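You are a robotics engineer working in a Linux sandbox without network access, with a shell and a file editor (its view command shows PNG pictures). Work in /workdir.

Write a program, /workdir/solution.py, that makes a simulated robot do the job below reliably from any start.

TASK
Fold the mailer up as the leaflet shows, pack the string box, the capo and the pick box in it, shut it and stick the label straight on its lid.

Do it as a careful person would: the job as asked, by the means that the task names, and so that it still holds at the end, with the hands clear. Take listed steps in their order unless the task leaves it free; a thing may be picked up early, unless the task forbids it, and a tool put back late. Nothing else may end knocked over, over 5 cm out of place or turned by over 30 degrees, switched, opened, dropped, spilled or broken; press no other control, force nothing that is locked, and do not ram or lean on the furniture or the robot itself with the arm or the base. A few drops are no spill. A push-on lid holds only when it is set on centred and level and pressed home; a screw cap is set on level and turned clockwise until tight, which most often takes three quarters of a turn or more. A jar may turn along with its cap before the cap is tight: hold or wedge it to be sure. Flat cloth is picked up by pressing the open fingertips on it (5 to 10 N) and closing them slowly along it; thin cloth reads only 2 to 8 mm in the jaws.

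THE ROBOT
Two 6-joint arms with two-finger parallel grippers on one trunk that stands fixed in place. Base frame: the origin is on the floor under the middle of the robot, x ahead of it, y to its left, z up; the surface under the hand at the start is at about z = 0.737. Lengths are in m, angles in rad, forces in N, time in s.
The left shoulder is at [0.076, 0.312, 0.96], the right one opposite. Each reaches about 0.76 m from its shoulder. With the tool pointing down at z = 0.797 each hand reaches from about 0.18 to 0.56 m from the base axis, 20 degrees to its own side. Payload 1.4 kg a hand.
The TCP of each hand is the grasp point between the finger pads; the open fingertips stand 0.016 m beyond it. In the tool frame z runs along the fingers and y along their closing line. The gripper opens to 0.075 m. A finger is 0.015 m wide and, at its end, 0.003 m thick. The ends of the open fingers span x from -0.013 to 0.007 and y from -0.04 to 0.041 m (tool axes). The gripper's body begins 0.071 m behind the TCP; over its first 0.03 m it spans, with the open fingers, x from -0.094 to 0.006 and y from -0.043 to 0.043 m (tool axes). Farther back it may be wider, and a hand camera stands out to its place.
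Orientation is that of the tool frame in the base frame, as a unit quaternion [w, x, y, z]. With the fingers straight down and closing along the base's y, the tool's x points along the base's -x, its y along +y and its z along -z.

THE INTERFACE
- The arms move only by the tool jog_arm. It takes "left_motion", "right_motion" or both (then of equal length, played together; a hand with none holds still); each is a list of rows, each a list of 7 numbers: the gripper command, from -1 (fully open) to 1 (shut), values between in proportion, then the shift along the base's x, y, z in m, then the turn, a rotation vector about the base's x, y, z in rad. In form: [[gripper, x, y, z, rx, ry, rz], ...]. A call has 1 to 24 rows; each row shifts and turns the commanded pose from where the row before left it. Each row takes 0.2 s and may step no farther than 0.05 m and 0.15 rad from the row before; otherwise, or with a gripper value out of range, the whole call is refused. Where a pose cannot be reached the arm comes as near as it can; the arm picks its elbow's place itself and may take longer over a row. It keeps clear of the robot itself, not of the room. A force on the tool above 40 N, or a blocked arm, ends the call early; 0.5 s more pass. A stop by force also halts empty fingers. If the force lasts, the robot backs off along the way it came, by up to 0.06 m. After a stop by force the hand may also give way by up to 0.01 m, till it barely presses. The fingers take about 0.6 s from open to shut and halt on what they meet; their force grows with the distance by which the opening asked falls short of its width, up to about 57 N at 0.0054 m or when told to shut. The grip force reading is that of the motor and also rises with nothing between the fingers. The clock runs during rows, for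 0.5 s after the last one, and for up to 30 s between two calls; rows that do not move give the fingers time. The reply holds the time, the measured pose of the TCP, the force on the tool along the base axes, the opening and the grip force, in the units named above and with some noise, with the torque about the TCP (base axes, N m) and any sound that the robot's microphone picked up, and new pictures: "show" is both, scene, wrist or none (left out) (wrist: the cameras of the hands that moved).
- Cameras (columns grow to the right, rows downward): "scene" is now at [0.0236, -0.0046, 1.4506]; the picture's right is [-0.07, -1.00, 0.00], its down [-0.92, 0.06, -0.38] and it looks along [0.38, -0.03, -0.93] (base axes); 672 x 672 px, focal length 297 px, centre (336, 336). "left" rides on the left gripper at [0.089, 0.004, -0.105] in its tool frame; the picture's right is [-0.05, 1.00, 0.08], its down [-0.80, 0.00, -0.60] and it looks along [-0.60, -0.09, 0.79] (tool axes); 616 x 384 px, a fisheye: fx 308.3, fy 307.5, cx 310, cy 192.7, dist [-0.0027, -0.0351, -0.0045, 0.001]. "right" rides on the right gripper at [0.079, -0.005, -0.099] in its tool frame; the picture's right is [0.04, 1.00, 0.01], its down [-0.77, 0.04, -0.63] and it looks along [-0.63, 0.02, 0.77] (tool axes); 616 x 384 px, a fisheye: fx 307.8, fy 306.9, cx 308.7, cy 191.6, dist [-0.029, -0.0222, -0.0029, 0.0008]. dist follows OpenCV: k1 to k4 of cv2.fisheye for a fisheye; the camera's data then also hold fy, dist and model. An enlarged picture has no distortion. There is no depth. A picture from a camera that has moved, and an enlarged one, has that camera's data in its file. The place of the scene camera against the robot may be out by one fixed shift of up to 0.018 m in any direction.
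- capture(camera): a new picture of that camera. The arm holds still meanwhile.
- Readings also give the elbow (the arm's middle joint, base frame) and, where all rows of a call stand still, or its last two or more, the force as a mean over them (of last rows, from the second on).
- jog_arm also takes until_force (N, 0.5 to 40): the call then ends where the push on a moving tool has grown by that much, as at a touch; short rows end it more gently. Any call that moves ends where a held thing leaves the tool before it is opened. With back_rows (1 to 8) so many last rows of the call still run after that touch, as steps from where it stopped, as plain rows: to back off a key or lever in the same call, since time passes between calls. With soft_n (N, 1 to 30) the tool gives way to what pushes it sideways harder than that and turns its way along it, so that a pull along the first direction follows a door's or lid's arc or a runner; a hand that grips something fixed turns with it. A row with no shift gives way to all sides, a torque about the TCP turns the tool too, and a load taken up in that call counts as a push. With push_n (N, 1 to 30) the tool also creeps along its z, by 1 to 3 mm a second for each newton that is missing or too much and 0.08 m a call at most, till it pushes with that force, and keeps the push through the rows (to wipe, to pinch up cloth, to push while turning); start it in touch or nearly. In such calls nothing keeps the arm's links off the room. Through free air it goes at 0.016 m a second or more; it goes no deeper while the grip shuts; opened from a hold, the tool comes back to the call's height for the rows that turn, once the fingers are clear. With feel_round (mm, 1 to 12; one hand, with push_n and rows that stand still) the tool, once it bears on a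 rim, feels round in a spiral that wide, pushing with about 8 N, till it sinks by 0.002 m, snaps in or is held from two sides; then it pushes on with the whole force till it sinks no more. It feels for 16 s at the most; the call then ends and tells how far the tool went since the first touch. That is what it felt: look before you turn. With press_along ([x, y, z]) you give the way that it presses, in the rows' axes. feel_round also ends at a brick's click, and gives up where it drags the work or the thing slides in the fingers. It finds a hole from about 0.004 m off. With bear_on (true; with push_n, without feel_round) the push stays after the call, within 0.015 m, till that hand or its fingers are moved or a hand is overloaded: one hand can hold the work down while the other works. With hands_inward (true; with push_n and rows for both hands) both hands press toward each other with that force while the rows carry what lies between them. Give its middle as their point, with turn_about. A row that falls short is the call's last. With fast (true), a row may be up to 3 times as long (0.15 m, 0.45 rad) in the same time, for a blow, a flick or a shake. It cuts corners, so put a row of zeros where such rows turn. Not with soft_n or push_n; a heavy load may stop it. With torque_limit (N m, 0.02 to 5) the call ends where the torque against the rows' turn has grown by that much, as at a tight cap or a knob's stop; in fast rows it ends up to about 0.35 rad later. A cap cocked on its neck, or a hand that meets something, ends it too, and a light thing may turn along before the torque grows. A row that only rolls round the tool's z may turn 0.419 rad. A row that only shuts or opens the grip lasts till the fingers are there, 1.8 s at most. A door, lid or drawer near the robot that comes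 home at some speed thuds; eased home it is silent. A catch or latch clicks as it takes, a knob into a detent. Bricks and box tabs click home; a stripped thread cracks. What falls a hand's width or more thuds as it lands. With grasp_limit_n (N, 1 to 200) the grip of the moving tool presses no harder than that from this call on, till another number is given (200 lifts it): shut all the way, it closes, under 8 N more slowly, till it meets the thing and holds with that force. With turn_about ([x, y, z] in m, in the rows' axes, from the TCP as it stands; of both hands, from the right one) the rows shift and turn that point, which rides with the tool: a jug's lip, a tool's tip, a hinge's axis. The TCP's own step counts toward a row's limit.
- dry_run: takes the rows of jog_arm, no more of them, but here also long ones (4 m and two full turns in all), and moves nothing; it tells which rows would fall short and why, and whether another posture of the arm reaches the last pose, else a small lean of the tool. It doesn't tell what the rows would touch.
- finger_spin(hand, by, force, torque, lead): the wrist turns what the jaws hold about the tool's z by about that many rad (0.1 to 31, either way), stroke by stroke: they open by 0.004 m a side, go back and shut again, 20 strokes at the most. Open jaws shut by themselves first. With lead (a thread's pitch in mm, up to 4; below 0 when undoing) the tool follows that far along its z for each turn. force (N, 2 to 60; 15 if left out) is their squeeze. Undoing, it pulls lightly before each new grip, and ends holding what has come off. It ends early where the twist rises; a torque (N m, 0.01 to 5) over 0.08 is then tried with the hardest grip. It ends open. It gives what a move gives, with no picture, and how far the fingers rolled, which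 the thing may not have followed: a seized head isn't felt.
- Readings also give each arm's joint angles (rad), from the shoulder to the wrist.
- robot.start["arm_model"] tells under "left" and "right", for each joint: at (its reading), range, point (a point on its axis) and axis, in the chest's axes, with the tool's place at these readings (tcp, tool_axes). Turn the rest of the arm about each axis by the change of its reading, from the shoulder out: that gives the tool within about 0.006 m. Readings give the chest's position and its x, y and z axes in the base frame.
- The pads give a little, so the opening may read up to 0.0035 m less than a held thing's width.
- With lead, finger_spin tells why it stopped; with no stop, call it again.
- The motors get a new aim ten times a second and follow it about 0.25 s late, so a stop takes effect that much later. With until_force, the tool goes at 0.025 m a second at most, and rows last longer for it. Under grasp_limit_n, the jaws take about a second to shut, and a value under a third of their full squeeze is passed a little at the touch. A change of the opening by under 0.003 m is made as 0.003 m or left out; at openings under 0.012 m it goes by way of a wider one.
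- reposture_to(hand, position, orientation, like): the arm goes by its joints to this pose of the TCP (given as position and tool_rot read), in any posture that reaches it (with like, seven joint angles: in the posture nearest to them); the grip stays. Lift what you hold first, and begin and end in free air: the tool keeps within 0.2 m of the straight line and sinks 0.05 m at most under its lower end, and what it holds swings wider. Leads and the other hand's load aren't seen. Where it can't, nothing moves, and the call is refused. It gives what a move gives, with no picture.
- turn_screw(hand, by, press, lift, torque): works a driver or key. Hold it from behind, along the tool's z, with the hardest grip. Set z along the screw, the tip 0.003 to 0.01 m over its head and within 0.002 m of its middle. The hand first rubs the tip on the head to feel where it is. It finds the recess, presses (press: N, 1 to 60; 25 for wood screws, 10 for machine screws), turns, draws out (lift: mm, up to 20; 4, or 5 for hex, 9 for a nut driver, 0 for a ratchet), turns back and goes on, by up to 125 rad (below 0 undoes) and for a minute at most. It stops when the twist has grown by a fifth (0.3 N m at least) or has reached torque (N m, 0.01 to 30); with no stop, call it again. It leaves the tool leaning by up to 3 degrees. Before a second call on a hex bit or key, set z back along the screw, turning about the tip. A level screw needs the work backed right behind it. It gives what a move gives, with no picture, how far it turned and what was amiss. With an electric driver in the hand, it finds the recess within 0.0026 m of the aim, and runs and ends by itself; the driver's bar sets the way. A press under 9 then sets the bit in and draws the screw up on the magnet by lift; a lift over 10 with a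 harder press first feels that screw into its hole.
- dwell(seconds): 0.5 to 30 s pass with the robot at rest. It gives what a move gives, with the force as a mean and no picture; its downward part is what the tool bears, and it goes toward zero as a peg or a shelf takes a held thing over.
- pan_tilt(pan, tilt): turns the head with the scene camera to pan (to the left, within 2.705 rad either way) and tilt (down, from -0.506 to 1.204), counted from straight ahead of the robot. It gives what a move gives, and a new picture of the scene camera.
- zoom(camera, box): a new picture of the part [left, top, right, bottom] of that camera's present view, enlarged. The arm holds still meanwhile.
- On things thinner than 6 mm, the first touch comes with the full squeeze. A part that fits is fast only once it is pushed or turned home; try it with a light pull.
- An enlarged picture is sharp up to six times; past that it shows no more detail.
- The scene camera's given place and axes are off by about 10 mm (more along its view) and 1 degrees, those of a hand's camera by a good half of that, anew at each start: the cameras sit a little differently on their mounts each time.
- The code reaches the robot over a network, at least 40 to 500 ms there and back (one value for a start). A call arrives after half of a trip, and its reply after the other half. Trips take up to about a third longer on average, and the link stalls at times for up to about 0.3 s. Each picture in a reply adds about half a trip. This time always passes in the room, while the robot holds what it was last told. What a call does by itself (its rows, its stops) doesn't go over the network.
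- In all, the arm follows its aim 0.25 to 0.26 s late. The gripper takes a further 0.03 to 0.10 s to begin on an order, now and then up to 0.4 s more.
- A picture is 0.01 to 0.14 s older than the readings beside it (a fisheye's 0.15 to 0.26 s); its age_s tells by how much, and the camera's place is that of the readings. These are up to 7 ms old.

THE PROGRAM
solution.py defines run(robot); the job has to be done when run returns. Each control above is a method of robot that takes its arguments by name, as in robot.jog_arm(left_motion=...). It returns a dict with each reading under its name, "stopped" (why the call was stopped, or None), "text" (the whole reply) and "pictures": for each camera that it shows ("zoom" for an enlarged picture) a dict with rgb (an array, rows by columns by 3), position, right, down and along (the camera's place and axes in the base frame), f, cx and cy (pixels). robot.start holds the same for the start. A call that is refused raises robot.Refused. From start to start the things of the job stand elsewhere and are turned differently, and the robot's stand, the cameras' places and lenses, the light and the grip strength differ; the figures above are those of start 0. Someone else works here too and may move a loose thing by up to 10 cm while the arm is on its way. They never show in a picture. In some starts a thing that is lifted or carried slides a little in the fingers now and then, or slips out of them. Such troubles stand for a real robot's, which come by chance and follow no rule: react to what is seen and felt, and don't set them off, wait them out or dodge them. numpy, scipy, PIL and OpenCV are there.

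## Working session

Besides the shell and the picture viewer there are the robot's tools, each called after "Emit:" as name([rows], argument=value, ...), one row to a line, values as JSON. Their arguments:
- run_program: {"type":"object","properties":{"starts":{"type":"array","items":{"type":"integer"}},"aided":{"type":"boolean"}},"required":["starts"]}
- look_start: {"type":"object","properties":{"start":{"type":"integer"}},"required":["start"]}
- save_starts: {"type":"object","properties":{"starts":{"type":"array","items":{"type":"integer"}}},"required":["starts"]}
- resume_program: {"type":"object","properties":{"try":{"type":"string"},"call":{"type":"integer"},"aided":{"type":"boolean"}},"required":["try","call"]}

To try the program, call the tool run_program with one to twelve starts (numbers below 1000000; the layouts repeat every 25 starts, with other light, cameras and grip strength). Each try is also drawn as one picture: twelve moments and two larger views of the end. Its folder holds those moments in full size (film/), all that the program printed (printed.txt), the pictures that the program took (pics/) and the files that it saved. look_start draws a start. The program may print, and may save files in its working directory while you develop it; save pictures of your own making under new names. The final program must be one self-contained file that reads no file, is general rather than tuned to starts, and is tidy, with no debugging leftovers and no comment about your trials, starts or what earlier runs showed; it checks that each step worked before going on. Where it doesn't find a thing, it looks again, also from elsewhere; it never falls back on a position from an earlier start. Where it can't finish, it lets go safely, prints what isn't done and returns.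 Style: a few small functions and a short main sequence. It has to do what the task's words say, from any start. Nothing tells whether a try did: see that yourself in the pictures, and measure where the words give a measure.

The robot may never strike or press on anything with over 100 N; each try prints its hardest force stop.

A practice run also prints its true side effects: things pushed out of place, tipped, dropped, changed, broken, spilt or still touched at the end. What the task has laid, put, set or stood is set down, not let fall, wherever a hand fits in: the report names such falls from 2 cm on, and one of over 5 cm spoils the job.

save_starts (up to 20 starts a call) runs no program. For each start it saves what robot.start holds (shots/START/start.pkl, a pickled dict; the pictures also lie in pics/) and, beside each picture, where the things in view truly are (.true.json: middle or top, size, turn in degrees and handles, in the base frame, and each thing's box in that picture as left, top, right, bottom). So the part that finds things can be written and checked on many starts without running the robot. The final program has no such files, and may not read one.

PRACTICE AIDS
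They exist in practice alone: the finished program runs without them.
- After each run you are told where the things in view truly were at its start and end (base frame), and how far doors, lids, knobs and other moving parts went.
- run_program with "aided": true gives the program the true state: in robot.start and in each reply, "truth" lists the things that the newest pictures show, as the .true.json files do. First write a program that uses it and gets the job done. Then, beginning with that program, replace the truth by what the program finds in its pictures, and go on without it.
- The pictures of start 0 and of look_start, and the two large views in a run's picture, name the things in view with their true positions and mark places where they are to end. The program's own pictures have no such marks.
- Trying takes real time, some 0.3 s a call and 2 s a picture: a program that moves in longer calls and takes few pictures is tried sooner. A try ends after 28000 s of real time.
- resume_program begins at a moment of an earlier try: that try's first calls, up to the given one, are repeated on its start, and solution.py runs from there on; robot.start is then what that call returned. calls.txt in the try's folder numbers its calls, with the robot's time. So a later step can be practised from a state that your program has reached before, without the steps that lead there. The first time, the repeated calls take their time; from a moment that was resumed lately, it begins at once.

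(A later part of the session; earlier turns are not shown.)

```bash
cd /workdir; cat src/a_geo.py src/b_model.py src/e_rig.py
```

```text
import re
from contextlib import suppress
from functools import cached_property, partial
from itertools import product
from typing import NamedTuple

import cv2
import numpy as np
from scipy.ndimage import map_coordinates
from scipy.spatial import cKDTree
from scipy.spatial.transform import Rotation

A = np.array
rad = np.radians
HANDS = LEFT, RIGHT = "left", "right"
SIDE = {LEFT: -1, RIGHT: 1}
OTHER = {LEFT: RIGHT, RIGHT: LEFT}
UP, LEVEL = A([0.0, 0.0, 1.0]), A([1.0, 1.0, 0.0])


class Trouble(Exception):
    """A step cannot be done or did not work."""


class Doubt(Trouble):
    """A thing may have been moved; nothing has been tried yet."""


# ---------------------------------------------------------------- geometry

def unit(v):
    v = A(v, float)
    return v / np.linalg.norm(v, axis=-1, keepdims=True)


def short(value, wanted, scale):
    """A cost for falling short of what is wanted."""
    return (np.maximum(wanted - value, 0) / scale) ** 2


def rot(v):
    """Matrix of a rotation vector, or matrices of many."""
    v = A(v, float)
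    return cv2.Rodrigues(v)[0] if v.ndim == 1 else Rotation.from_rotvec(v.reshape(-1, 3)).as_matrix().reshape(*v.shape, 3)


def rotvec(R):
    return cv2.Rodrigues(R)[0].ravel()


def motion(a, b):
    """The rigid motion (R, t) from one place (x, y, yaw) on the table to another."""
    R = rot(UP * (b - a))
    return R, (b - R @ a) * LEVEL


def frame(z, x=None, y=None):
    """Tool axes with the fingers along z and x (or else y) as near as may be to the way given."""
    z = unit(z)
    x = np.cross(y, z) if x is None else A(x, float)
    x = unit(x - z * (x @ z))
    return np.stack([x, np.cross(z, x), z], 1)


DOWN = frame([0, 0, -1], x=[-1, 0, 0])


def leaning(toward, tilt, roll):
    """Tool axes for a hand whose body leans by tilt toward a level direction, its camera rolled away from the robot."""
    return rot(np.cross(UP, unit(toward)) * rad(tilt)) @ rot(UP * rad(roll)) @ DOWN


LEANS = [(tilt, leaning([np.cos(toward), np.sin(toward), 0], tilt, roll)) for tilt in (0, 15, 30, 43, 55)
         for toward in rad(np.arange(0, 360 if tilt else 1, 30)) for roll in range(-120, 121, 30)]
# ---------------------------------------------------------------- the mailer's cut pattern
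# Mailer frame: origin under the middle of its floor, u to the right, v toward the lid, in mm.

CARD = 2.8


def mirrored(half):
    return half + [(-u, v) for u, v in half[::-1]]


def cut_pattern():
    """For each panel: its parent, a point of the crease between them, the crease's axis, its outline."""
    panels = {
        "floor": (None, (0, 0), (1, 0), mirrored([(98.4, -61.4), (98.4, 61.4)])),
        "front": ("floor", (0, -61.4), (-1, 0),
                  mirrored([(0, -106.5), (7, -109.4), (10.5, -116.4), (95, -116.4), (95, -61.4)])),
        "back": ("floor", (0, 61.4), (1, 0), mirrored([(95, 61.4), (95, 116.5)])),
        "lid": ("back", (0, 116.5), (1, 0), mirrored([(87, 116.5), (87, 236)])),
        "tuck": ("lid", (0, 236), (1, 0), mirrored([(82.4, 236), (82.4, 262), (80, 273), (72, 281.3), (61, 284)])),
    }
    ear = [(95, 64), (149.5, 64), (152.2, 67), (152.2, 98.5), (128, 111.7), (95, 114.4)]
    wing = [(87, 118), (99, 122.5), (111.5, 133.5), (123.5, 151), (132.8, 170), (132.8, 212.8), (87, 228.6)]
    inner = [(213, 20), (216.2, 22), (216.2, 42.5), (213, 44.5), (213, 55.6), (160, 58.5)]
    for k, s in (("R", 1), ("L", -1)):
        for name, parent, u0, outline in (
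                ("fear", "front", 95, [(u, -v) for u, v in ear[::-1]]),
                ("bear", "back", 95, ear),
                ("outer", "floor", 98.4, [(98.4, -62), (153.4, -62), (153.4, 62), (98.4, 62)]),
                ("top", "outer" + k, 153.4, [(153.4, -58.7), (160, -58.5), (160, 58.5), (153.4, 58.7)]),
                ("inner", "top" + k, 160, [(u, -v) for u, v in inner[::-1]] + inner),
                ("wing", "lid", 87, wing)):
            panels[name + k] = (parent, (s * u0, 0), (0, -s), [(s * u, v) for u, v in outline][::s])
    return panels


PANELS = cut_pattern()
CREASES = list(PANELS)[1:]
SLOTS = [[(a * u, b * v) for u, v in ((89.6, 19), (89.6, 45), (94, 45), (94, 19))][::a * b]
         for a in (1, -1) for b in (1, -1)]


def flat(points):
    """Points of the pattern as they lie in the unfolded card's middle plane (m)."""
    return np.c_[A(points, float), np.full(len(points), CARD / 2)] / 1000


def fold(angles, R0=np.eye(3), t0=np.zeros(3)):
    """The rigid motion (R, t) of every panel for these crease angles."""
    out = {"floor": (R0, t0)}
    for name, angle in zip(CREASES, angles):
        parent, (u, v), (a, b), _ = PANELS[name]
        R, t = out[parent]
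        r, c = rot([a * angle, b * angle, 0]), A([u, v, CARD / 2]) / 1000
        out[name] = (R @ r, t + R @ (c - r @ c))
    return out


def edge_samples(step=4):
    """Points along the pattern's edges: panel number, place, direction, and whether it is a crease or a slit."""
    outlines = [A(p[3], np.float32) for p in PANELS.values()]
    rows = []
    for k, poly in enumerate(outlines + [A(s, np.float32) for s in SLOTS]):
        for a, b in zip(poly, np.roll(poly, -1, 0)):
            length = np.linalg.norm(b - a)
            if length < 7:
                continue
            d, n = (b - a) / length, max(1, int((length - 4) / step))
            for s in 2 + (length - 4) * (np.arange(n) + 0.5) / n:
                p, slot = a + d * s, k >= len(outlines)
                near = [not slot and any(cv2.pointPolygonTest(o, (float(p[0] + d[1] * w), float(p[1] - d[0] * w)), False) >= 0
                                         for o in outlines) for w in (0.3, 4)]
                rows.append((0 if slot else k, *p, *d, near[0], near[1] and not near[0]))
    rows = A(rows)
    return rows[:, 0].astype(int), flat(rows[:, 1:3]), np.c_[rows[:, 3:5], 0 * rows[:, 0]], rows[:, 5] > 0, rows[:, 6] > 0


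EDGE_PANEL, EDGE_POINT, EDGE_WAY, EDGE_CREASE, EDGE_SLIT = edge_samples()
PANEL_POINTS = {name: np.r_[EDGE_POINT[EDGE_PANEL == k][::2],
                            flat(panel[3] + [(u, v) for u in range(-210, 211, 10) for v in range(-110, 290, 10)
                                             if cv2.pointPolygonTest(A(panel[3], np.float32), (u, v), False) > 0])]
                for k, (name, panel) in enumerate(PANELS.items())}
SIDES = {name: np.concatenate([np.stack([flat(poly), flat(poly[1:] + poly[:1])], 1) for poly in SLOTS * (name == "floor") + [panel[3]]])
         for name, panel in PANELS.items()}
SIDE_BENT = {name: cKDTree(EDGE_POINT[EDGE_CREASE]).query(sides.mean(1))[0] < 0.003 for name, sides in SIDES.items()}
# ---------------------------------------------------------------- moving

OPEN = 0.075
TRUNK_CORNER = A([0.185, -0.5, 0.868])


class Pose(NamedTuple):
    """A waypoint: the point between the fingertips, the tool's axes, the opening and the force to press with."""
    p: np.ndarray
    R: np.ndarray
    gap: float = 0.0
    force: np.ndarray = np.zeros(3)

    def toward(self, other, share):
        return Pose(self.p + (other.p - self.p) * share, rot(rotvec(other.R @ self.R.T) * share) @ self.R,
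                    other.gap, self.force + (other.force - self.force) * share)

    def moved(self, by=0.0, **changes):
        return self._replace(p=self.p + by, **changes)

    def eased(self, by=0.0, **changes):
        """The pose without its force."""
        return self.moved(by, force=np.zeros(3), **changes)

    def back(self, distance, **changes):
        """The pose drawn back along the fingers."""
        return self.eased(-distance * self.R[:, 2], **changes)

    def carried(self, R, t):
        return Pose(R @ self.p + t, R @ self.R, self.gap, R @ self.force)


class Way(list):
    """Waypoints in named stretches."""

    def __init__(self, **stretches):
        super().__init__(pose for stretch in stretches.values() for pose in stretch)
        vars(self).update(stretches)

    def carried(self, R, t):
        return Way(**{name: [pose.carried(R, t) for pose in stretch] for name, stretch in vars(self).items()})


class Block(NamedTuple):
    middle: np.ndarray
    axes: np.ndarray
    half: np.ndarray

    def distance(self, points):
        beyond = np.abs((points - self.middle) @ self.axes) - self.half
        return np.linalg.norm(np.maximum(beyond, 0), axis=-1) + np.minimum(beyond.max(-1), 0)


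class Rig:
    """The robot, moved by true fingertip poses."""

    sounds = ""

    def __init__(self, robot):
        self.robot, self.now = robot, dict(robot.start)
        self.arms = {h: Arm(self.now, h) for h in HANDS}
        self.world = World(self.arms)
        self.sent = {h: read_pose(self.now, h) for h in HANDS}      # the command, as the readings would give it
        self.goal = {h: Pose(*self.sent[h], OPEN) for h in HANDS}   # where the fingertips are meant to be
        self.obstacles = {"robot": Block(TRUNK_CORNER * UP, np.eye(3), np.abs([*TRUNK_CORNER[:2], 0.035]))}
        self.table = Block(np.zeros(3), np.eye(3), A([2, 2, 2]))    # the space over the table, until its edge is seen
        self.trim = {h: np.zeros(3) for h in HANDS}                 # what is added to make up for friction
        self.exits = {}                                             # the ways by which hands let go of what they hold
        self.doubts = []                                            # places where a thing was not seen past the arms

    def call(self, control, **arguments):
        self.now.update(getattr(self.robot, control)(**arguments))
        self.sounds += "".join(re.findall(r"heard:.*", self.now["text"]))
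        return self.now

    def heard(self, sound):
        """How often this was heard since the last asking."""
        count, self.sounds = self.sounds.count(sound), ""
        return count

    def gap(self, hand):
        return self.now[hand + "_finger_gap"]

    def joints(self, hand):
        return A(self.now[hand + "_joint angles"])[JOINTS]

    def pose(self, hand):
        self.world.reset(self.world.PLAY[hand], 0, 0)
        return self.world.true_pose(hand, self.joints(hand), *read_pose(self.now, hand))

    def command_for(self, hand, pose):
        """The command that brings the fingertips to a true pose and makes them press as wanted."""
        arm, q = self.arms[hand], self.world.joints_for(hand, pose.p, pose.R, pose.force)
        q -= arm.sag(q)
        beyond = q - np.clip(q, arm.range[:, 0] + 0.01, arm.range[:, 1] - 0.01)
        if (np.abs(beyond) > [0.04, 0.04, 0.5, 0.06, 0.06, 0.15]).any():
            raise Trouble(f"the {hand} hand cannot reach {np.round(pose.p, 3).tolist()}")
        return arm.forward(q - beyond + [0, beyond[2] / 2, 0, beyond[2] / 2, 0, 0])[:2]

    def interpolate(self, ways, step, turn, last):
        """Cut the hands' ways into steps that they take together."""
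        steps = {h: [] for h in ways}
        for k in range(max(map(len, ways.values()))):
            to = {h: way[min(k, len(way) - 1)] for h, way in ways.items()}
            n = max(max((np.linalg.norm(to[h].p - last[h].p) + 0.002 * np.linalg.norm(to[h].force - last[h].force)) / step,
                        np.linalg.norm(rotvec(to[h].R @ last[h].R.T)) / turn, k == 0 or to[h].gap != last[h].gap) for h in ways)
            for h in ways:
                steps[h] += [last[h].toward(to[h], s) for s in np.linspace(0, 1, int(np.ceil(n - 1e-3)) + 1)[1:]]
            last = to
        return steps

    def rows(self, hand, poses):
        """The rows that take a hand's command through these poses."""
        rows = []
        for pose, (p1, R1) in [(pose, self.command_for(hand, pose.moved(self.trim[hand]))) for pose in poses]:
            p0, R0 = self.sent[hand]
            shift, spin = p1 - R1 @ TIP - (p0 - R0 @ TIP), rotvec(R1 @ R0.T)
            shift, spin = shift / max(1, np.linalg.norm(shift) / 0.0499), spin / max(1, np.linalg.norm(spin) / 0.1499)
            self.sent[hand], self.goal[hand] = (p0 - R0 @ TIP + shift + rot(spin) @ R0 @ TIP, rot(spin) @ R0), pose
            rows.append([float(n) for n in (1 - 2 * pose.gap / OPEN, *shift, *spin)])
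        return rows

    def move(self, ways, step=0.035, turn=0.13, wait=0, **options):
        """Take the hands along their waypoints. A stop takes both hands' commands back to where they are."""
        steps = {h: way + way[-1:] * wait for h, way in self.interpolate(ways, step, turn, self.goal).items()}
        while any(steps.values()):
            self.call("jog_arm", **{h + "_motion": self.rows(h, way[:24]) for h, way in steps.items()}, **options)
            done, stopped = 24, self.now["stopped"]
            if stopped or "out of reach" in self.now["text"]:
                meant = dict(self.goal)
                for h in HANDS:
                    if stopped or h + " hand out of reach" in self.now["text"]:
                        self.sent[h], self.goal[h] = read_pose(self.now, h), Pose(*self.pose(h), meant[h].gap)
                        self.trim[h] = np.zeros(3)
                slip = re.search(r"row (\d+).*left the tool", stopped or "")
                if not slip:
                    raise Trouble("an arm was stopped on its way")
                done = int(slip[1])
                self.move({h: [steps[h][done - 1] if h in steps else meant[h]] for h in HANDS}, step=0.015)
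            steps = {h: way[done:] for h, way in steps.items()}

    def push(self, hand, way, **options):
        """Move a hand that pushes the card, while the hand that holds the card down pushes back."""
        hold = self.goal[OTHER[hand]]
        self.move({hand: way, OTHER[hand]: [hold.moved(force=hold.force * UP - 0.8 * pose.force * LEVEL) for pose in way]}, **options)

    def settle(self, *hands, within=0.0015, most=0.008):
        """Make up for the joints' friction; a hand that presses down keeps its height."""
        for _ in range(4):
            miss = {h: (self.goal[h].p - self.pose(h)[0]) * (LEVEL if self.goal[h].force.any() else 1) for h in hands}
            miss = {h: m for h, m in miss.items() if np.linalg.norm(m) > within}
            if not miss:
                return
            for h in miss:
                self.trim[h] = np.clip(self.trim[h] + miss[h], -most, most)
            self.move({h: [self.goal[h]] for h in miss})

    def track(self, hand, way, stride=0.014, most=0.03):
        """Push card along waypoints, making up for what the hand stays behind, while the other hand holds against it."""
        other, path = OTHER[hand], self.interpolate({hand: way}, stride / 8, 0.035, self.goal)[hand]
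        places, (p0, R0) = A([pose.p for pose in path]), self.pose(other)
        reached, stalls, drift = 0, 0, np.zeros(3)
        while reached < len(path) - 2 and stalls < 4:
            aim = min(reached + 8, len(path) - 1)
            self.push(hand, [path[aim].moved(drift)], step=stride / 1.5)
            p1, R1 = self.pose(other)
            drift = (p1 - p0 + np.cross(rotvec(R1 @ R0.T) * UP, places[aim] - p0) * (self.gap(other) > 0.001)) * LEVEL
            trim = self.trim[hand] + 0.8 * (self.goal[hand].p - self.pose(hand)[0])
            self.trim[hand] = trim / max(1, np.linalg.norm(trim) / most)
            misses = np.linalg.norm(places[reached:aim + 1] + drift - self.pose(hand)[0], axis=1)
            gain = (misses - 1e-4 * np.arange(len(misses))).argmin()
            reached, stalls = reached + gain, 0 if gain else stalls + 1
            self.watch(hand, drift)
        self.world.x[self.world.BOX][:3] += (self.pose(other)[0] - p0) * LEVEL

    def watch(self, hand, drift):
        pass

    def room(self, points):
        return np.min([block.distance(points) for block in self.obstacles.values()], 0)

    def rate(self, hand, options, card, tips=0.0):
        """Costs and ball centres of a hand's options (dislike, waypoints). Fingertips that are to touch nothing need that much room."""
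        arm, first, radii = self.arms[hand], 0 if tips else 2, np.maximum(RADII, tips * (np.arange(len(RADII)) < 2))
        p, R, gap, force = (A([[pose[k] for pose in way] for _, way in options]) for k in range(4))
        q, sent = arm.inverse(p, R), self.world.joints_for(hand, p, R, force)
        slack, centres = np.minimum(arm.slack(q), arm.slack(sent)).min(1), arm.balls(q, gap)
        lowest = (R[:, :, 2] @ HAND_CORNERS.T + gap[..., None] * (R[:, :, 2] @ CORNER_SPREAD.T)).min(2) + p[..., 2]
        support = np.where(force[..., 2] < -1, -self.table.distance(p), 1)
        room = np.min([2 * (lowest - self.at(0, 0, 4)[2]), (self.room(centres) - radii).min(2), support], (0, 2))
        cost, fit = np.full(len(options), np.inf), (slack > 0.01) & (room > -0.003)
        near = cKDTree(card).query(centres[fit, :, first:], distance_upper_bound=0.065 + tips)[0] - radii[first:]
        cost[fit] = (short(near, 0.001, 0.0015) + short(near, LEEWAY[first:], 0.007) + short(near, 0.035, 0.025) * (tips > 0)).max(2).sum(1)
        cost += A([o[0] for o in options]) + short(room, 0.02, 0.006) + short(slack, 0.2, 0.07)
        return cost, np.stack([centres, arm.balls(sent, gap)], 2)

    def weigh(self, plans, tips=0.0, least=np.inf):
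        """The least cost of the hands' plans (options, card to keep clear of) together, and the ways that have it."""
        plans, rated, ways = {**plans, **{h: ([(0, [self.goal[h]])], None) for h in HANDS if h not in plans}}, [], None
        for hand, (options, card) in plans.items():
            cost, balls = self.rate(hand, options, [-UP] if card is None else card, tips)
            rated.append((hand, np.zeros(1) if card is None else cost, balls))
            if rated[-1][1].min() >= least:
                return np.inf, None
        (one, cost1, balls1), (two, cost2, balls2) = sorted(rated, key=lambda r: len(r[1]))
        for i in np.argsort(cost1)[:30]:
            for rivals in np.array_split(np.argsort(cost2), 1 + len(cost2) // 100):
                rivals = rivals[cost1[i] + cost2[rivals] < least]
                if not len(rivals):
                    break
                apart = distance_apart(balls1[i], balls2[rivals])
                cost = np.where(apart > -0.003, cost1[i] + cost2[rivals] + short(apart, 0.04, 0.006), np.inf)
                if cost.min() < least:
                    least, ways = cost.min(), {one: plans[one][0][i][1], two: plans[two][0][rivals[cost.argmin()]][1]}
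        return (least, ways) if ways else (np.inf, None)

    def best(self, plans, tips=0.0):
        ways = self.weigh(plans, tips)[1]
        if not ways:
            raise Trouble("the arms have no room for a move")
        return {h: ways[h] for h in plans}

    def travel(self, targets, tips=0.004):
        """Take the hands to these poses through free air, with that much room for the fingertips and what they hold."""
        def ways(hand):
            arm, a, b = self.arms[hand], self.goal[hand], targets[hand]
            q0, q1 = arm.inverse(a.p, a.R), arm.inverse(b.p, b.R)
            line = np.clip(q0 + np.outer(np.interp(range(1, 27), (4, 23), (0, 1)), q1 - q0), *(arm.range + [0.06, -0.06]).T)
            for lift, aside, fold_in in product((0, 0.07, 0.15, 0.25, 0.4, 0.6), (0, 0.15, 0.35), (0, 0.5, 1)):
                detour = A([-aside, -lift * (1 + fold_in), lift * fold_in * 1.2, 0, 0, 0])
                q = np.clip(line + np.outer(np.interp(range(1, 27), (0, 6, 21, 27), (0, 1, 1, 0)), detour),
                            np.minimum(line, arm.range[:, 0] + 0.15), np.maximum(line, arm.range[:, 1] - 0.15))
                yield 4 * np.abs(detour).sum(), [*map(Pose, *arm.forward(q)[:2], [a.gap] * 12 + [b.gap] * 14), b]
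        moving = [h for h in targets if not np.allclose(targets[h].p, self.goal[h].p)]
        if moving:
            self.trim.update({h: np.zeros(3) for h in moving})
            best = self.best({h: (list(ways(h)), self.world.card()) for h in moving}, tips)
            self.move({h: way[2::3] for h, way in best.items()}, step=0.045, turn=0.145)

    def parked(self, hand, swing=0.9):
        """A pose out of the head's sight of the table, turned as near to this far outward as there is room."""
        options = [(3 * abs(angle - swing), [Pose(self.arms[hand].points[0] * LEVEL + turn @ [0.235, 0, 0.95], turn @ DOWN, OPEN)])
                   for angle in np.arange(-0.7, 1.3, 0.1) for turn in [rot(-UP * SIDE[hand] * angle)]]
        return options[self.rate(hand, options, [-UP])[0].argmin()][1][0]

    def park(self, swing=0.9):
        self.travel({h: self.parked(h, swing) for h in HANDS})

    def view(self, name):
        self.call("dwell", seconds=0.5)
        return self.world.aim(View(self.call("capture", camera=name)["pictures"][name], name, self.now, self.arms))

    def close_view(self, centre, half):
        """An enlarged picture of the scene around a point."""
        head = self.head
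        head.p, head.R = head.told
        uv, size = head.project(centre), head.f[0] * half / ((centre - head.p) @ head.R[:, 2])
        corner = np.clip(uv - size, 0, A(head.rgb.shape[1::-1]) - 1 - 2 * size).astype(int)
        box = [int(n) for n in (*corner, *(corner + int(2 * size)))]
        return self.world.aim(View(self.call("zoom", camera="scene", box=box)["pictures"]["zoom"], "scene", self.now, self.arms))

    def turn_head(self, pan, tilt):
        self.head = View(self.call("pan_tilt", pan=pan, tilt=tilt)["pictures"]["scene"], "scene", self.now, self.arms)
        return self.head

    # Places and ways in the mailer's frame (mm, degrees).

    def at(self, u, v, w=0):
        R, t = self.world.box()
        return t + R @ A([u, v, w]) / 1000

    def way(self, u, v, w=0):
        return self.world.box()[0] @ unit([u, v, w])

    def local(self, p):
        R, t = self.world.box()
        return (p - t) @ R * 1000
```

```bash
cd /workdir; cat src/g_hold.py src/h_walls.py src/m_main.py
```

```text
# ---------------------------------------------------------------- holding and moving the mailer

END = {LEFT: "L", RIGHT: "R"}
PLACES = A(list(product(np.arange(0.33, 0.52, 0.02), np.arange(-0.26, 0.27, 0.02), rad(np.arange(-130, -49, 8)))))
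# Places (x, y, yaw) where the arms best reach the work.
FOR_WALLS, FOR_SIDES, FOR_LID = A([0.455, -0.02, -1.34]), A([0.445, 0, -1.57]), A([0.4, 0, -1.57])


class Hinge(NamedTuple):
    """Places and tool axes about a point of a crease (mm, degrees; at 0 its panel lies along flat)."""
    point: np.ndarray
    axis: np.ndarray
    flat: np.ndarray

    def along(self, angle):
        return rot(self.axis * rad(angle)) @ self.flat

    def at(self, radius, angle, ahead=0.0):
        return self.point + (self.along(angle) * radius + self.along(angle + 90) * ahead) / 1000

    def next(self, radius, angle):
        """The crease at the far edge of this one's panel."""
        return self._replace(point=self.at(radius, angle))

    def tool(self, angle, lean, camera):
        """The hand stands out at this angle, closes across the crease, leans along it and has its camera that way."""
        return frame(-self.along(angle) - self.axis * np.tan(rad(lean)), x=self.axis * camera)

    def pushing(self, length, angle, R, gap, overlap=0, force=0.0):
        """The pose in which one finger's pad, reaching that far over the panel's far edge, holds it at this angle."""
        z, y = R[:, 2], R[:, 1] * np.sign(np.cross(R[:, 1], R[:, 2]) @ self.axis)
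        inward = z / np.linalg.norm(np.cross(z, self.axis)) if z @ self.along(angle + 90) < 0 else -self.along(angle)
        return Pose(self.at(length, angle, -CARD / 2) + inward * overlap / 1000 + y * gap / 2, R, gap, force * self.along(angle + 90))

    def turned(self, pose, angle):
        R = rot(self.axis * rad(angle))
        return pose.carried(R, self.point - R @ self.point)


def crease(rig, name, place):
    """A panel's crease as it lies now, at this u or v of the pattern."""
    parent, (u, v), (a, b), _ = PANELS[name]
    R, t = rig.world.panels()[parent]
    return Hinge(t + R @ A([place if a else u, v if a else place, CARD / 2]) / 1000, R @ [a, b, 0], R @ [-b, a, 0])


def tilted(rig, toward, tilt, camera):
    """Tool axes for a hand that leans by tilt toward a way (u, v), with its camera toward a way (u, v)."""
    return frame(-rig.way(*toward) * np.sin(rad(tilt)) - UP * np.cos(rad(tilt)), x=rig.way(*camera))


def pressing(p, R, force):
    """Touch first and only then bear down, so that nothing slides."""
    return [Pose(p + 0.018 * UP, R), Pose(p - 0.003 * UP, R), Pose(p, R, 0.0, -force * UP)]


def pin_options(rig, spots, force, height=CARD):
    """Ways for a hand to hold the mailer down at one of these spots (dislike, u, v)."""
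    return [(dislike + (tilt / 35) ** 2, Way(hold=pressing(p, R, force)))
            for dislike, u, v in spots for p in [rig.at(u, v, height)] for tilt, R in LEANS]


def side_parts(hand):
    return [name + END[hand] for name in ("outer", "top", "inner", "fear", "bear")]


def wall_grip_options(rig, hand, force):
    """Ways to grip a finished side wall and press it down, with a twist that keeps the mailer's far end on the table too."""
    s, options = SIDE[hand], []
    for place, lean, camera in product((-24, -10), (12, 20, 26), (s, -s)):
        outer = crease(rig, "outer" + END[hand], place)
        grip = Pose(outer.at(18, 90, 3.3), outer.tool(90, s * lean, camera))
        borne = Pose(grip.p, rot(rig.way(0, -s) * force * 0.005) @ grip.R, 0.0, -force * UP)
        options.append((abs(lean - 20) / 8 + (place + 24) / 20 + (camera != s), Way(hold=[grip.back(0.06, gap=0.04), grip.moved(gap=0.04), grip, borne])))
    return options


def take_hold(rig, ways):
    """Follow ways whose last two poses are the touch and the press."""
    rig.exits.update({h: way[-2::-1] for h, way in ways.items()})
    rig.move({h: way[:-2] for h, way in ways.items()}, step=0.02, grasp_limit_n=200)
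    rig.settle(*ways, within=0.002)
    rig.move({h: way[-2:-1] for h, way in ways.items()}, step=0.008, wait=2)
    rig.move({h: way[-1:] for h, way in ways.items()}, step=0.01)


def draw_back(rig, hand):
    """Ease off and take a hand out of whatever it is in."""
    rig.trim[hand] = np.zeros(3)
    pose = Pose(*rig.pose(hand), min(rig.gap(hand) + 0.015, OPEN))
    options = [(dislike, [pose.back(far).moved(UP * high)])
               for dislike, far, high in ((30, 0, 0.005), (0, 0.06, 0.01), (2, 0.03, 0.04), (4, 0, 0.06), (15, 0.025, 0.005))]
    with suppress(Trouble):
        rig.move({hand: [pose] + options[rig.rate(hand, options, rig.world.card())[0].argmin()][1]}, step=0.012)


def let_go(rig):
    for _ in range(3):
        exits, rig.exits = rig.exits, {}
        with suppress(Trouble):
            if exits:
                rig.move({h: way[:1] for h, way in exits.items()}, step=0.015)
                rig.trim.update({h: np.zeros(3) for h in exits})
                rig.move(exits, step=0.015)
            return rig.park()
        for hand in HANDS:
            draw_back(rig, hand)
    raise Trouble("the arms do not get clear")


def crowding(rig, places):
    """For each of these places, the cost of the mailer coming near other things or the robot, or its floor near the table's edge."""
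    now = rig.world.place()
    middles = places * LEVEL + rig.at(0, 0) * UP
    edges = (rig.world.edges()[0][::3] - rig.at(0, 0)) @ rot(UP * (now - places)) + middles[:, None]
    room = np.minimum(rig.room(edges), edges[..., 0] - 0.12).min(1)
    return short(room, 0.025, 0.006) + short(room, 0.006, 0.0007) + short(-rig.table.distance(middles), 0.09, 0.02)


def next_stop(rig, goal):
    """A place on the way to a goal that takes only a small turn and shift."""
    now = rig.world.place()
    turn = (goal[2] - now[2] + np.pi) % (2 * np.pi) - np.pi
    hops = np.ceil(np.hypot(turn / 0.55, np.linalg.norm((goal - now) * LEVEL) / 0.14))
    if hops < 2:
        return A([*goal[:2], now[2] + turn])
    stops = now + ((goal - now) * LEVEL + UP * turn) / hops + A([(x, y, 0) for x, y in product(np.arange(-0.04, 0.045, 0.01), repeat=2)])
    cost = sum(crowding(rig, places) for places in (stops, (stops + now) / 2, stops + UP * turn / hops / 4))
    return stops[(cost + np.linalg.norm((stops - goal) * LEVEL, axis=1) / 0.03).argmin()]


def slide_options(rig, hand, motions):
    """Ways for a hand to press on a level panel on its own side and take that along. The fingers creep on card, so they go farther."""
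    panels, middles = rig.world.panels(), A([turn @ rig.at(0, 0) + shift for turn, shift in motions])
    spots = [("lid", 55, 152), ("lid", 55, 200)] if rig.world.angle("lid") > 80 else [
        ("floor", 55, 0), ("outer", 125, 0), ("front", 70, -88), ("back", 70, 88), ("lid", 40, 150)]
    for (name, u, v), end in product(spots, HANDS):
        R, t = panels.get(name + END[end]) or panels[name]
        spot = t + R @ flat([(SIDE[end] * u, v)])[0] + UP * CARD / 2000
        track = A([turn @ spot + shift for turn, shift in motions])
        track += 0.5 * (track - track[2]) - 0.25 * (middles - middles[2])
        aside, drag = -SIDE[hand] * (motions[2][0] @ (spot - rig.at(0, 0)))[1], 4 * unit(track[-1] - spot + 1e-9) - 10 * UP
        for tilt, R in LEANS[::2] if abs(R[2, 2]) > 0.99 and aside > 0 else []:
            yield 5 - aside / 0.04 + (tilt / 25) ** 2, Way(
                hold=pressing(track[0], R, 10), draw=[Pose(p, R, 0.0, drag) for p in track[1:]], leave=pressing(track[-1], R, 0)[1::-1])


def carry_options(rig, hand, motions):
    """Ways for a hand to take the mailer along by a finished side wall."""
    grips, card = wall_grip_options(rig, hand, 0.5), rig.world.card(side_parts(hand))
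    costs = [rig.rate(hand, [(dislike, way.carried(R, t)) for dislike, way in grips], card @ R.T + t)[0] for R, t in motions]
    return [(cost, Way(hold=way, draw=[way[-1].carried(*m) for m in motions[1:]], leave=way.carried(*motions[-1])[-2::-1]))
            for cost, (_, way) in zip(np.max(costs, 0), grips)]


def move_mailer(rig, goal):
    """Take the mailer over the table: by a finished side wall if it is open and has one, else under both hands."""
    world = rig.world
    motions = [motion(world.place(), place) for place in np.linspace(world.place(), goal, 5)]
    if world.angle("outerL") > 80 > world.angle("lid"):
        plans = [{h: (carry_options(rig, h, motions), [-UP])} for h in HANDS if world.angle("outer" + END[h]) > 80]
        ways = rig.best(min(plans, key=lambda plan: rig.weigh(plan)[0]))
    else:
        ways = rig.best({h: (list(slide_options(rig, h, motions)), world.card()) for h in HANDS})
    rig.travel({h: way[0] for h, way in ways.items()})
    check_mailer(rig)
    take_hold(rig, {h: way.hold for h, way in ways.items()})
    rig.exits = {}
    rig.move({h: way.draw for h, way in ways.items()}, step=0.008, turn=0.08)
    rig.settle(*ways, within=0.004, most=0.025)
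    world.x[world.PLACE], rig.exits = goal, {h: way.leave for h, way in ways.items()}
    let_go(rig)
    look(rig)


def better_place(rig, plan, wish, least):
    """The place for the mailer, if there is one, where the hands' plans cost least and less than this."""
    world, here, goal = rig.world, rig.world.x.copy(), None
    dislikes = place_dislikes(rig, wish)
    order = dislikes.copy()
    for _ in range(30):
        k = order.argmin()
        if order[k] >= least:
            break
        world.x[world.PLACE] = PLACES[k]
        cost = dislikes[k] + rig.weigh(plan(), least=least - dislikes[k])[0]
        least, goal = (cost, PLACES[k]) if cost < least else (least, goal)
        order += 6 * np.exp(-(((PLACES - PLACES[k]) / [0.03, 0.045, 0.2]) ** 2).sum(1))
        order[k] = np.inf
    world.x = here
    return goal


def make_room(rig, plan, wish):
    """The hands' ways for a step, after moving the mailer if they reach it much better elsewhere."""
    least, ways = rig.weigh(plan())
    for bother in (12, 25, 60):
        goal = better_place(rig, plan, wish, least - bother) if least > bother else None
        if goal is None:
            break
        shift_mailer(rig, goal)
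        least, ways = rig.weigh(plan())
    if not ways:
        raise Trouble("there is no room for the arms to do it")
    return ways


def place_dislikes(rig, wish):
    """How much worse than the best each place is: crowded, far from the wished one or with the feeder in the right hand's way."""
    beside = PLACES * LEVEL + rig.at(0, 0) * UP + rot(UP * PLACES) @ [0.17, 0.12, 0.04]
    dislikes = crowding(rig, PLACES) + ((np.abs(PLACES - wish) / [0.03, 0.018, 0.14]) ** [2, 1, 2]).sum(1)
    dislikes += short(rig.obstacles["feeder"].distance(beside), 0.11, 0.025)
    return dislikes - dislikes.min()


def shift_mailer(rig, goal):
    for _ in range(12):
        stop = next_stop(rig, goal)
        move_mailer(rig, stop)
        if np.allclose(np.sin(stop - goal), 0):
            return
    raise Trouble("the mailer does not turn")


def is_near(seen, thing):
    return seen and np.linalg.norm(seen.middle - thing.middle) < 0.012 and abs(seen.axes[:, 0] @ thing.axes[:, 1]) < 0.15


def make_sure(rig, seen, place):
    """Go on only if a thing is still seen in its place, or was found there again after the arms had hidden it."""
    if not seen and not any(np.linalg.norm(place - doubt) < 0.006 for doubt in rig.doubts):
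        rig.doubts.append(place)
        raise Doubt("it is not seen where it was")


def check_mailer(rig):
    """Look past the arms whether the mailer is still in its place."""
    world, before = rig.world, rig.world.x
    world.nudge(rig.close_view(rig.at(0, 50, 30), 0.27), world.SLIDES, (16, 8, 4, 2))
    moved, world.x = np.abs(world.x - before)[world.PLACE], before
    make_sure(rig, (moved < [0.007, 0.007, 0.05]).all(), rig.at(0, 0))


def set_to(rig, wish, hand, plans):
    """Bring a hand to the beginning of its work and let the other one hold the mailer. plans gives (options, card to avoid) for each."""
    world, other = rig.world, OTHER[hand]
    ways = make_room(rig, lambda: {h: (list(options), card) for h, (options, card) in zip((hand, other), plans())}, wish)
    planned = world.place()
    rig.travel({h: way[0] for h, way in ways.items()})
    check_mailer(rig)
    take_hold(rig, {other: ways[other].carried(*motion(planned, world.place()))})
    world.loosen(0.003, 1)
    world.see(rig.view(hand))
    return ways[hand].carried(*motion(planned, world.place()))


def persist(rig, what, step, is_done, tries=4):
    """Take a step until it is seen to be done. Both are told how often it has been taken before."""
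    rig.doubts, failures = [], 0
    while failures < tries and len(rig.doubts) < 12:
        try:
            step(failures)
        except Trouble as trouble:
            print(f"{what}: {trouble}")
            failures -= isinstance(trouble, Doubt)
            for hand in set(HANDS) - set(rig.exits):
                draw_back(rig, hand)
        let_go(rig)
        if is_done(max(failures, 0)):
            return
        failures += 1
    raise Trouble(f"{what} does not work")
# ---------------------------------------------------------------- front and back walls

FORE = {"front": -1, "back": 1}
FINGER_EDGES = np.concatenate([np.linspace(b[k], b[k + 4], 12) for b in hand_blocks(0)[:2] for k in range(12)])


def prise_way(hinge, radius, angle, lean, camera, grip):
    """One finger's pad presses on a flat panel's cut edge and takes it up by friction."""
    R = hinge.tool(84, lean, camera)
    finger = R[:, 1] * np.sign(R[:, 1] @ hinge.flat) * 0.025 - UP * 0.006 * abs(np.sin(rad(lean)))

    def pose(r, a, height, inward=0.0, lift=0.0):
        return Pose(hinge.at(radius + r, a) + UP * (height - CARD / 2) / 1000 - finger, R, 0.05,
                    lift * hinge.along(a + 90) - inward * hinge.along(a))
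    return [pose(7, 0, 22), pose(4, 0, 4), pose(4, 0, -4), pose(4, 0, -2, 0, -3.5), pose(-1, 0, -2, grip, -3.5), pose(-1, 0, 7, grip, 1)] + [
        pose(-1, angle * s, 0, grip, 1) for s in (0.3, 0.5, 0.75, 1)]


def prise(rig, hand, way):
    """Take a flat panel up by its edge; a finger that slips over the edge shoots inward and tries again."""
    inward = unit(way[4].force * LEVEL)
    for _ in range(4):
        rig.move({hand: way[:2]}, step=0.012)
        rig.settle(hand, within=0.0012)
        rig.push(hand, way[2:4], step=0.004)
        rig.push(hand, way[4:5], step=0.004, wait=2)
        before = (rig.pose(hand)[0] - way[5].p) @ inward
        rig.push(hand, way[5:6], step=0.004)
        if (rig.pose(hand)[0] - way[5].p) @ inward < min(0.009, before + 0.004):
            rig.push(hand, way[6:], step=0.01, wait=7)
            rig.trim[hand] *= 0
            return
        rig.push(hand, [way[0].moved(inward * 0.02)], step=0.012)
    raise Trouble("a flap does not come up from the table")


def pinch(rig, hand, way, step=0.012):
    rig.move({hand: way}, step=step, wait=4, grasp_limit_n=200)
    if rig.gap(hand) < 0.001:
        raise Trouble("the fingers close on nothing")


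def sweeping(hinge, radius, angle, R, depth, out, force=0.0):
    """The pose in which shut fingers push a panel round its crease, reaching behind it by depth past the edge that faces out."""
    hull = FINGER_EDGES @ R.T * 1000
    behind = hull[hull @ out < depth] @ hinge.along(angle + 90)
    return Pose(hinge.at(radius, angle, -behind.max()), R, 0.0, force * hinge.along(angle + 90))


def tip_options(rig, wall):
    """Ways to prise a left ear up, take it by its faces, tip its wall up with it and press it flat again."""
    name, f = wall[0] + "earL", FORE[wall]
    hinge, edge, ear = crease(rig, wall, 0), crease(rig, name, 82 * f), crease(rig, name, 87 * f)
    for slant, lean, camera, lift in product((-8, 0, 8), (-24, -12, 0, 12, 24), (1, -1), (44, 54)):
        R, up = ear.tool(56, lean, camera), prise_way(edge, 57.2, 56, slant, camera, 3.5)
        under = [ear.pushing(r, 0, R, 0.07).moved(UP * h) for r, h in ((70, 0.03), (63, 0.004), (45, 0.004))]
        grip = Pose(ear.at(25, 56), R)
        top = hinge.turned(grip, lift)
        down = [Pose(rig.at(-u, f * v, w), up[0].R) for u, v, w in ((128, 58, 70), (132, 64, 30), (138, 69, 4))]
        lying = rig.world.angle(name) < 12
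        yield (slant / 5) ** 2 + abs(lean) / 20 + (54 - lift) / 5, Way(
            prise=up * lying, off=[up[-1].eased(rig.way(-1, 0, 1) * 0.015)] * lying + under[:1], pinch=under[1:] + [grip],
            lift=[hinge.turned(grip, lift / 2), top], leave=[top.back(0.045, gap=0.04), down[0]], flatten=down[1:] + [down[2].moved(force=-2 * UP)])


def tip_wall(rig, wall):
    world, ear = rig.world, wall[0] + "earL"
    spots = [(abs(u - 10) / 30 + (50 - v) / 20, u, FORE[wall] * v) for u in (-10, 20, 50, 80) for v in (30, 48)]
    way = set_to(rig, FOR_WALLS, LEFT, lambda: ((tip_options(rig, wall), world.card([ear, wall, "outerL"])),
                                                (pin_options(rig, spots, 12), world.card(**{wall: 54}))))
    if way.prise:
        prise(rig, LEFT, way.prise)
    rig.push(LEFT, way.off, step=0.015)
    pinch(rig, LEFT, way.pinch, 0.01)
    rig.move({LEFT: way.lift}, step=0.008, turn=0.08, wait=14)
    rig.move({LEFT: [way.lift[-1].moved(gap=0.04)]}, wait=1)
    rig.move({LEFT: way.leave}, step=0.025)
    rig.move({LEFT: way.flatten}, step=0.012, wait=5)
    rig.move({LEFT: way.flatten[::-1]}, step=0.015)
    world.expect(**{wall: 18, ear: 9})


def front_options(rig):
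    """Ways to push the front wall up and over with one open finger."""
    angles = np.linspace(rig.world.angle("front"), 158, 11)
    for u, lean, camera, first in product((26, 45), (-30, -15, 0, 15, 30), (1, -1), (62, 72)):
        wall = crease(rig, "front", -u)
        push = [wall.pushing(55, a, wall.tool(np.interp(a, (20, 110), (first, 90)), lean, camera), 0.035, 12, 4.5 * (a > angles[0])) for a in angles]
        near = [push[0].moved(rig.way(0, -1) * 0.012 + UP * h) for h in (0.045, 0)]
        yield (lean / 25) ** 2 + (first - 62 + u - 26) / 10, Way(near=near, push=push)


def fold_front(rig):
    world = rig.world
    spots = [(abs(u - 10) / 30 + abs(v - 10) / 20, u, v) for u in (-10, 15, 40) for v in (10, 25)]
    way = set_to(rig, FOR_WALLS, LEFT, lambda: ((front_options(rig), world.card(["front", "fearL", "fearR"])),
                                                (pin_options(rig, spots, 18), world.card(front=145))))
    rig.move({LEFT: way.near}, step=0.015)
    rig.track(LEFT, way.push)
    rig.call("dwell", seconds=4)
    rig.trim[LEFT] *= 0
    upright = min(way.push, key=lambda pose: abs(rig.local(pose.p)[1] + 48))
    back = [pose.eased() for pose in way.push[::-1] if rig.local(pose.p)[1] >= rig.local(upright.p)[1]]
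    rig.push(LEFT, back + [upright.eased(UP * 0.04)], step=0.015)
    world.expect(front=85)


def lid_raise_options(rig):
    """Ways to take the lid, and the back wall with it, up by a finger behind its wing."""
    start, table = rig.world.angle("back"), rig.at(0, 0, 3)[2]
    for near, far, tilt, first in product((-0.6, -0.35, -0.1), (-0.1, 0.1), (60, 70), (54, 64)):
        push = []
        for angle in (start - 3, *np.linspace(start + 10, 106, 6)):
            toward, lean, u, radius, force = (np.interp(angle, (start, 45, 70, 100), values) for values in (
                (near, near / 2, far, far), (first, 80, 75, tilt), (113, 110, 103, 96), (130, 130, 125, 120), (0, 2, 2, 2)))
            pose = sweeping(crease(rig, "back", -u), radius, angle, tilted(rig, (-1, toward), lean, (0, -1)), 133 - u, rig.way(-1, 0), force)
            push.append(pose.moved(UP * max(0, table - pose.p[2])))
        yield (64 - first) / 5 - 2 * near - 4 * far, Way(
            near=[push[0].moved(rig.way(-1, 0, 0.8) * 0.06), push[0].moved(rig.way(-1, 0, 0.2) * 0.03), push[0]], push=push[1:],
            leave=[push[-2].eased(), push[-4].eased(), push[-4].eased(rig.way(-1, 0) * 0.055)])


def raise_lid(rig):
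    world = rig.world
    spots = [(u / 60 + abs(v - 10) / 20, u, v) for u in (20, 55, 85, 130) for v in (10, -15)]
    way = set_to(rig, FOR_WALLS, LEFT, lambda: ((lid_raise_options(rig), world.card(["back", "lid", "tuck", "wingL", "bearL"])),
                                                (pin_options(rig, spots, 14), world.card(back=106))))
    rig.move({LEFT: way.near}, step=0.015)
    rig.move({LEFT: way.push}, step=0.015, wait=18)
    rig.move({LEFT: way.leave}, step=0.025)
    world.expect(back=55)


def lid_over_options(rig):
    """Ways to lay the standing lid over the floor, by a finger that slides from behind its tuck flap toward the wall."""
    start, out = rig.world.angle("back"), rig.way(-1, 0)
    for toward, first, camera in product((-0.25, -0.05, 0.15), (55, 68, 80), (0, 1, 3)):
        push = [sweeping(crease(rig, "back", -u), radius, angle, tilted(rig, (-1, toward), tilt, (-roll * camera, -1)), 27, out, force)
                for angle, radius, u, tilt, roll, force in (
                    (start - 5, 190, 56, first, 0, 0), ((start + 80) / 2, 190, 56, first, 0, 1), (88, 190, 56, first, 0, 1),
                    (100, 190, 56, first, 0, 1), (113, 188, 56, first, 0, 1.2), (128, 175, 55, 50, 0.1, 1.3),
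                    (139, 135, 45, 35, 0.3, 1.7), (149, 95, 35, 25, 0.7, 2.4), (158, 68, 30, 20, 1, 3.5))]
        yield 1.6 - camera / 3 - 4 * toward, Way(near=[push[0].moved(out * 0.05), push[0]], push=push[1:],
                                                 leave=[pose.eased() for pose in push[-2:0:-1]] + [push[1].eased(out * 0.05)])


def lay_lid_over(rig):
    world = rig.world
    spots = [(abs(u - 186) / 15 + abs(v) / 20, u, v) for u in (175, 186, 200) for v in (0, -25)]
    way = set_to(rig, FOR_WALLS, LEFT, lambda: ((lid_over_options(rig), world.card(["back", "lid", "tuck", "wingL", "wingR", "bearL", "bearR"])),
                                                (pin_options(rig, spots, 24), world.card(back=145))))
    rig.move({LEFT: way.near}, step=0.015)
    rig.move({LEFT: way.push}, step=0.02, wait=20)
    rig.move({LEFT: way.leave}, step=0.025)
    world.expect(back=85)


def raise_wall(rig, wall):
    """Card springs back, so a wall is folded nearly flat over the floor to stay upright."""
    def step(_):
        if rig.world.angle(wall) < 10:
            tip_wall(rig, wall)
        elif wall == "front":
            fold_front(rig)
        elif rig.world.angle(wall) < 40:
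            raise_lid(rig)
        else:
            lay_lid_over(rig)

    def stands(tries):
        look(rig, {wall: np.arange(0, 106, 1.5)}, {wall[0] + "earL": range(0, 50, 4)})
        return rig.world.angle(wall) > 81 - 1.5 * tries
    persist(rig, f"raising the {wall} wall", step, stands, 8)
# ---------------------------------------------------------------- the job

def square_up(rig, wish, within):
    """Bring the mailer, if need be, this near (x, y, yaw) to the best place for what comes next."""
    goal = PLACES[place_dislikes(rig, wish).argmin()]

    def is_square(tries):
        look(rig)
        return (np.cos(rig.world.place() - goal) > np.cos(A(within) * (1 + tries / 2))).all()
    if not is_square(0):
        persist(rig, "squaring the mailer up", lambda _: shift_mailer(rig, goal), is_square)


def steps():
    yield "finding the things", get_bearings
    yield "turning the blank", partial(square_up, wish=FOR_WALLS, within=(1, 1, 0.52))
    for wall in FORE:
        yield f"raising the {wall} wall", partial(raise_wall, wall=wall)
    yield "squaring the mailer up", partial(square_up, wish=FOR_SIDES, within=(0.025, 0.035, 0.11))
    for hand, wall in product(HANDS, FORE):
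        yield f"folding the {hand} {wall} ear in", partial(fold_ear, hand=hand, wall=wall)
    for hand in HANDS:
        yield f"folding the {hand} side wall", partial(fold_side, hand=hand)
    for name in SLOT:
        yield f"packing the {name}", partial(pack, name=name)
    yield "shutting the lid", shut_lid
    yield "sticking the label on", label_lid


def run(robot):
    rig, to_do = Rig(robot), list(steps())
    try:
        while to_do:
            to_do[0][1](rig)
            del to_do[0]
    except (Trouble, robot.Refused) as trouble:
        print(f"Stopped: {trouble}. Not done: {', '.join(what for what, _ in to_do)}.")
```

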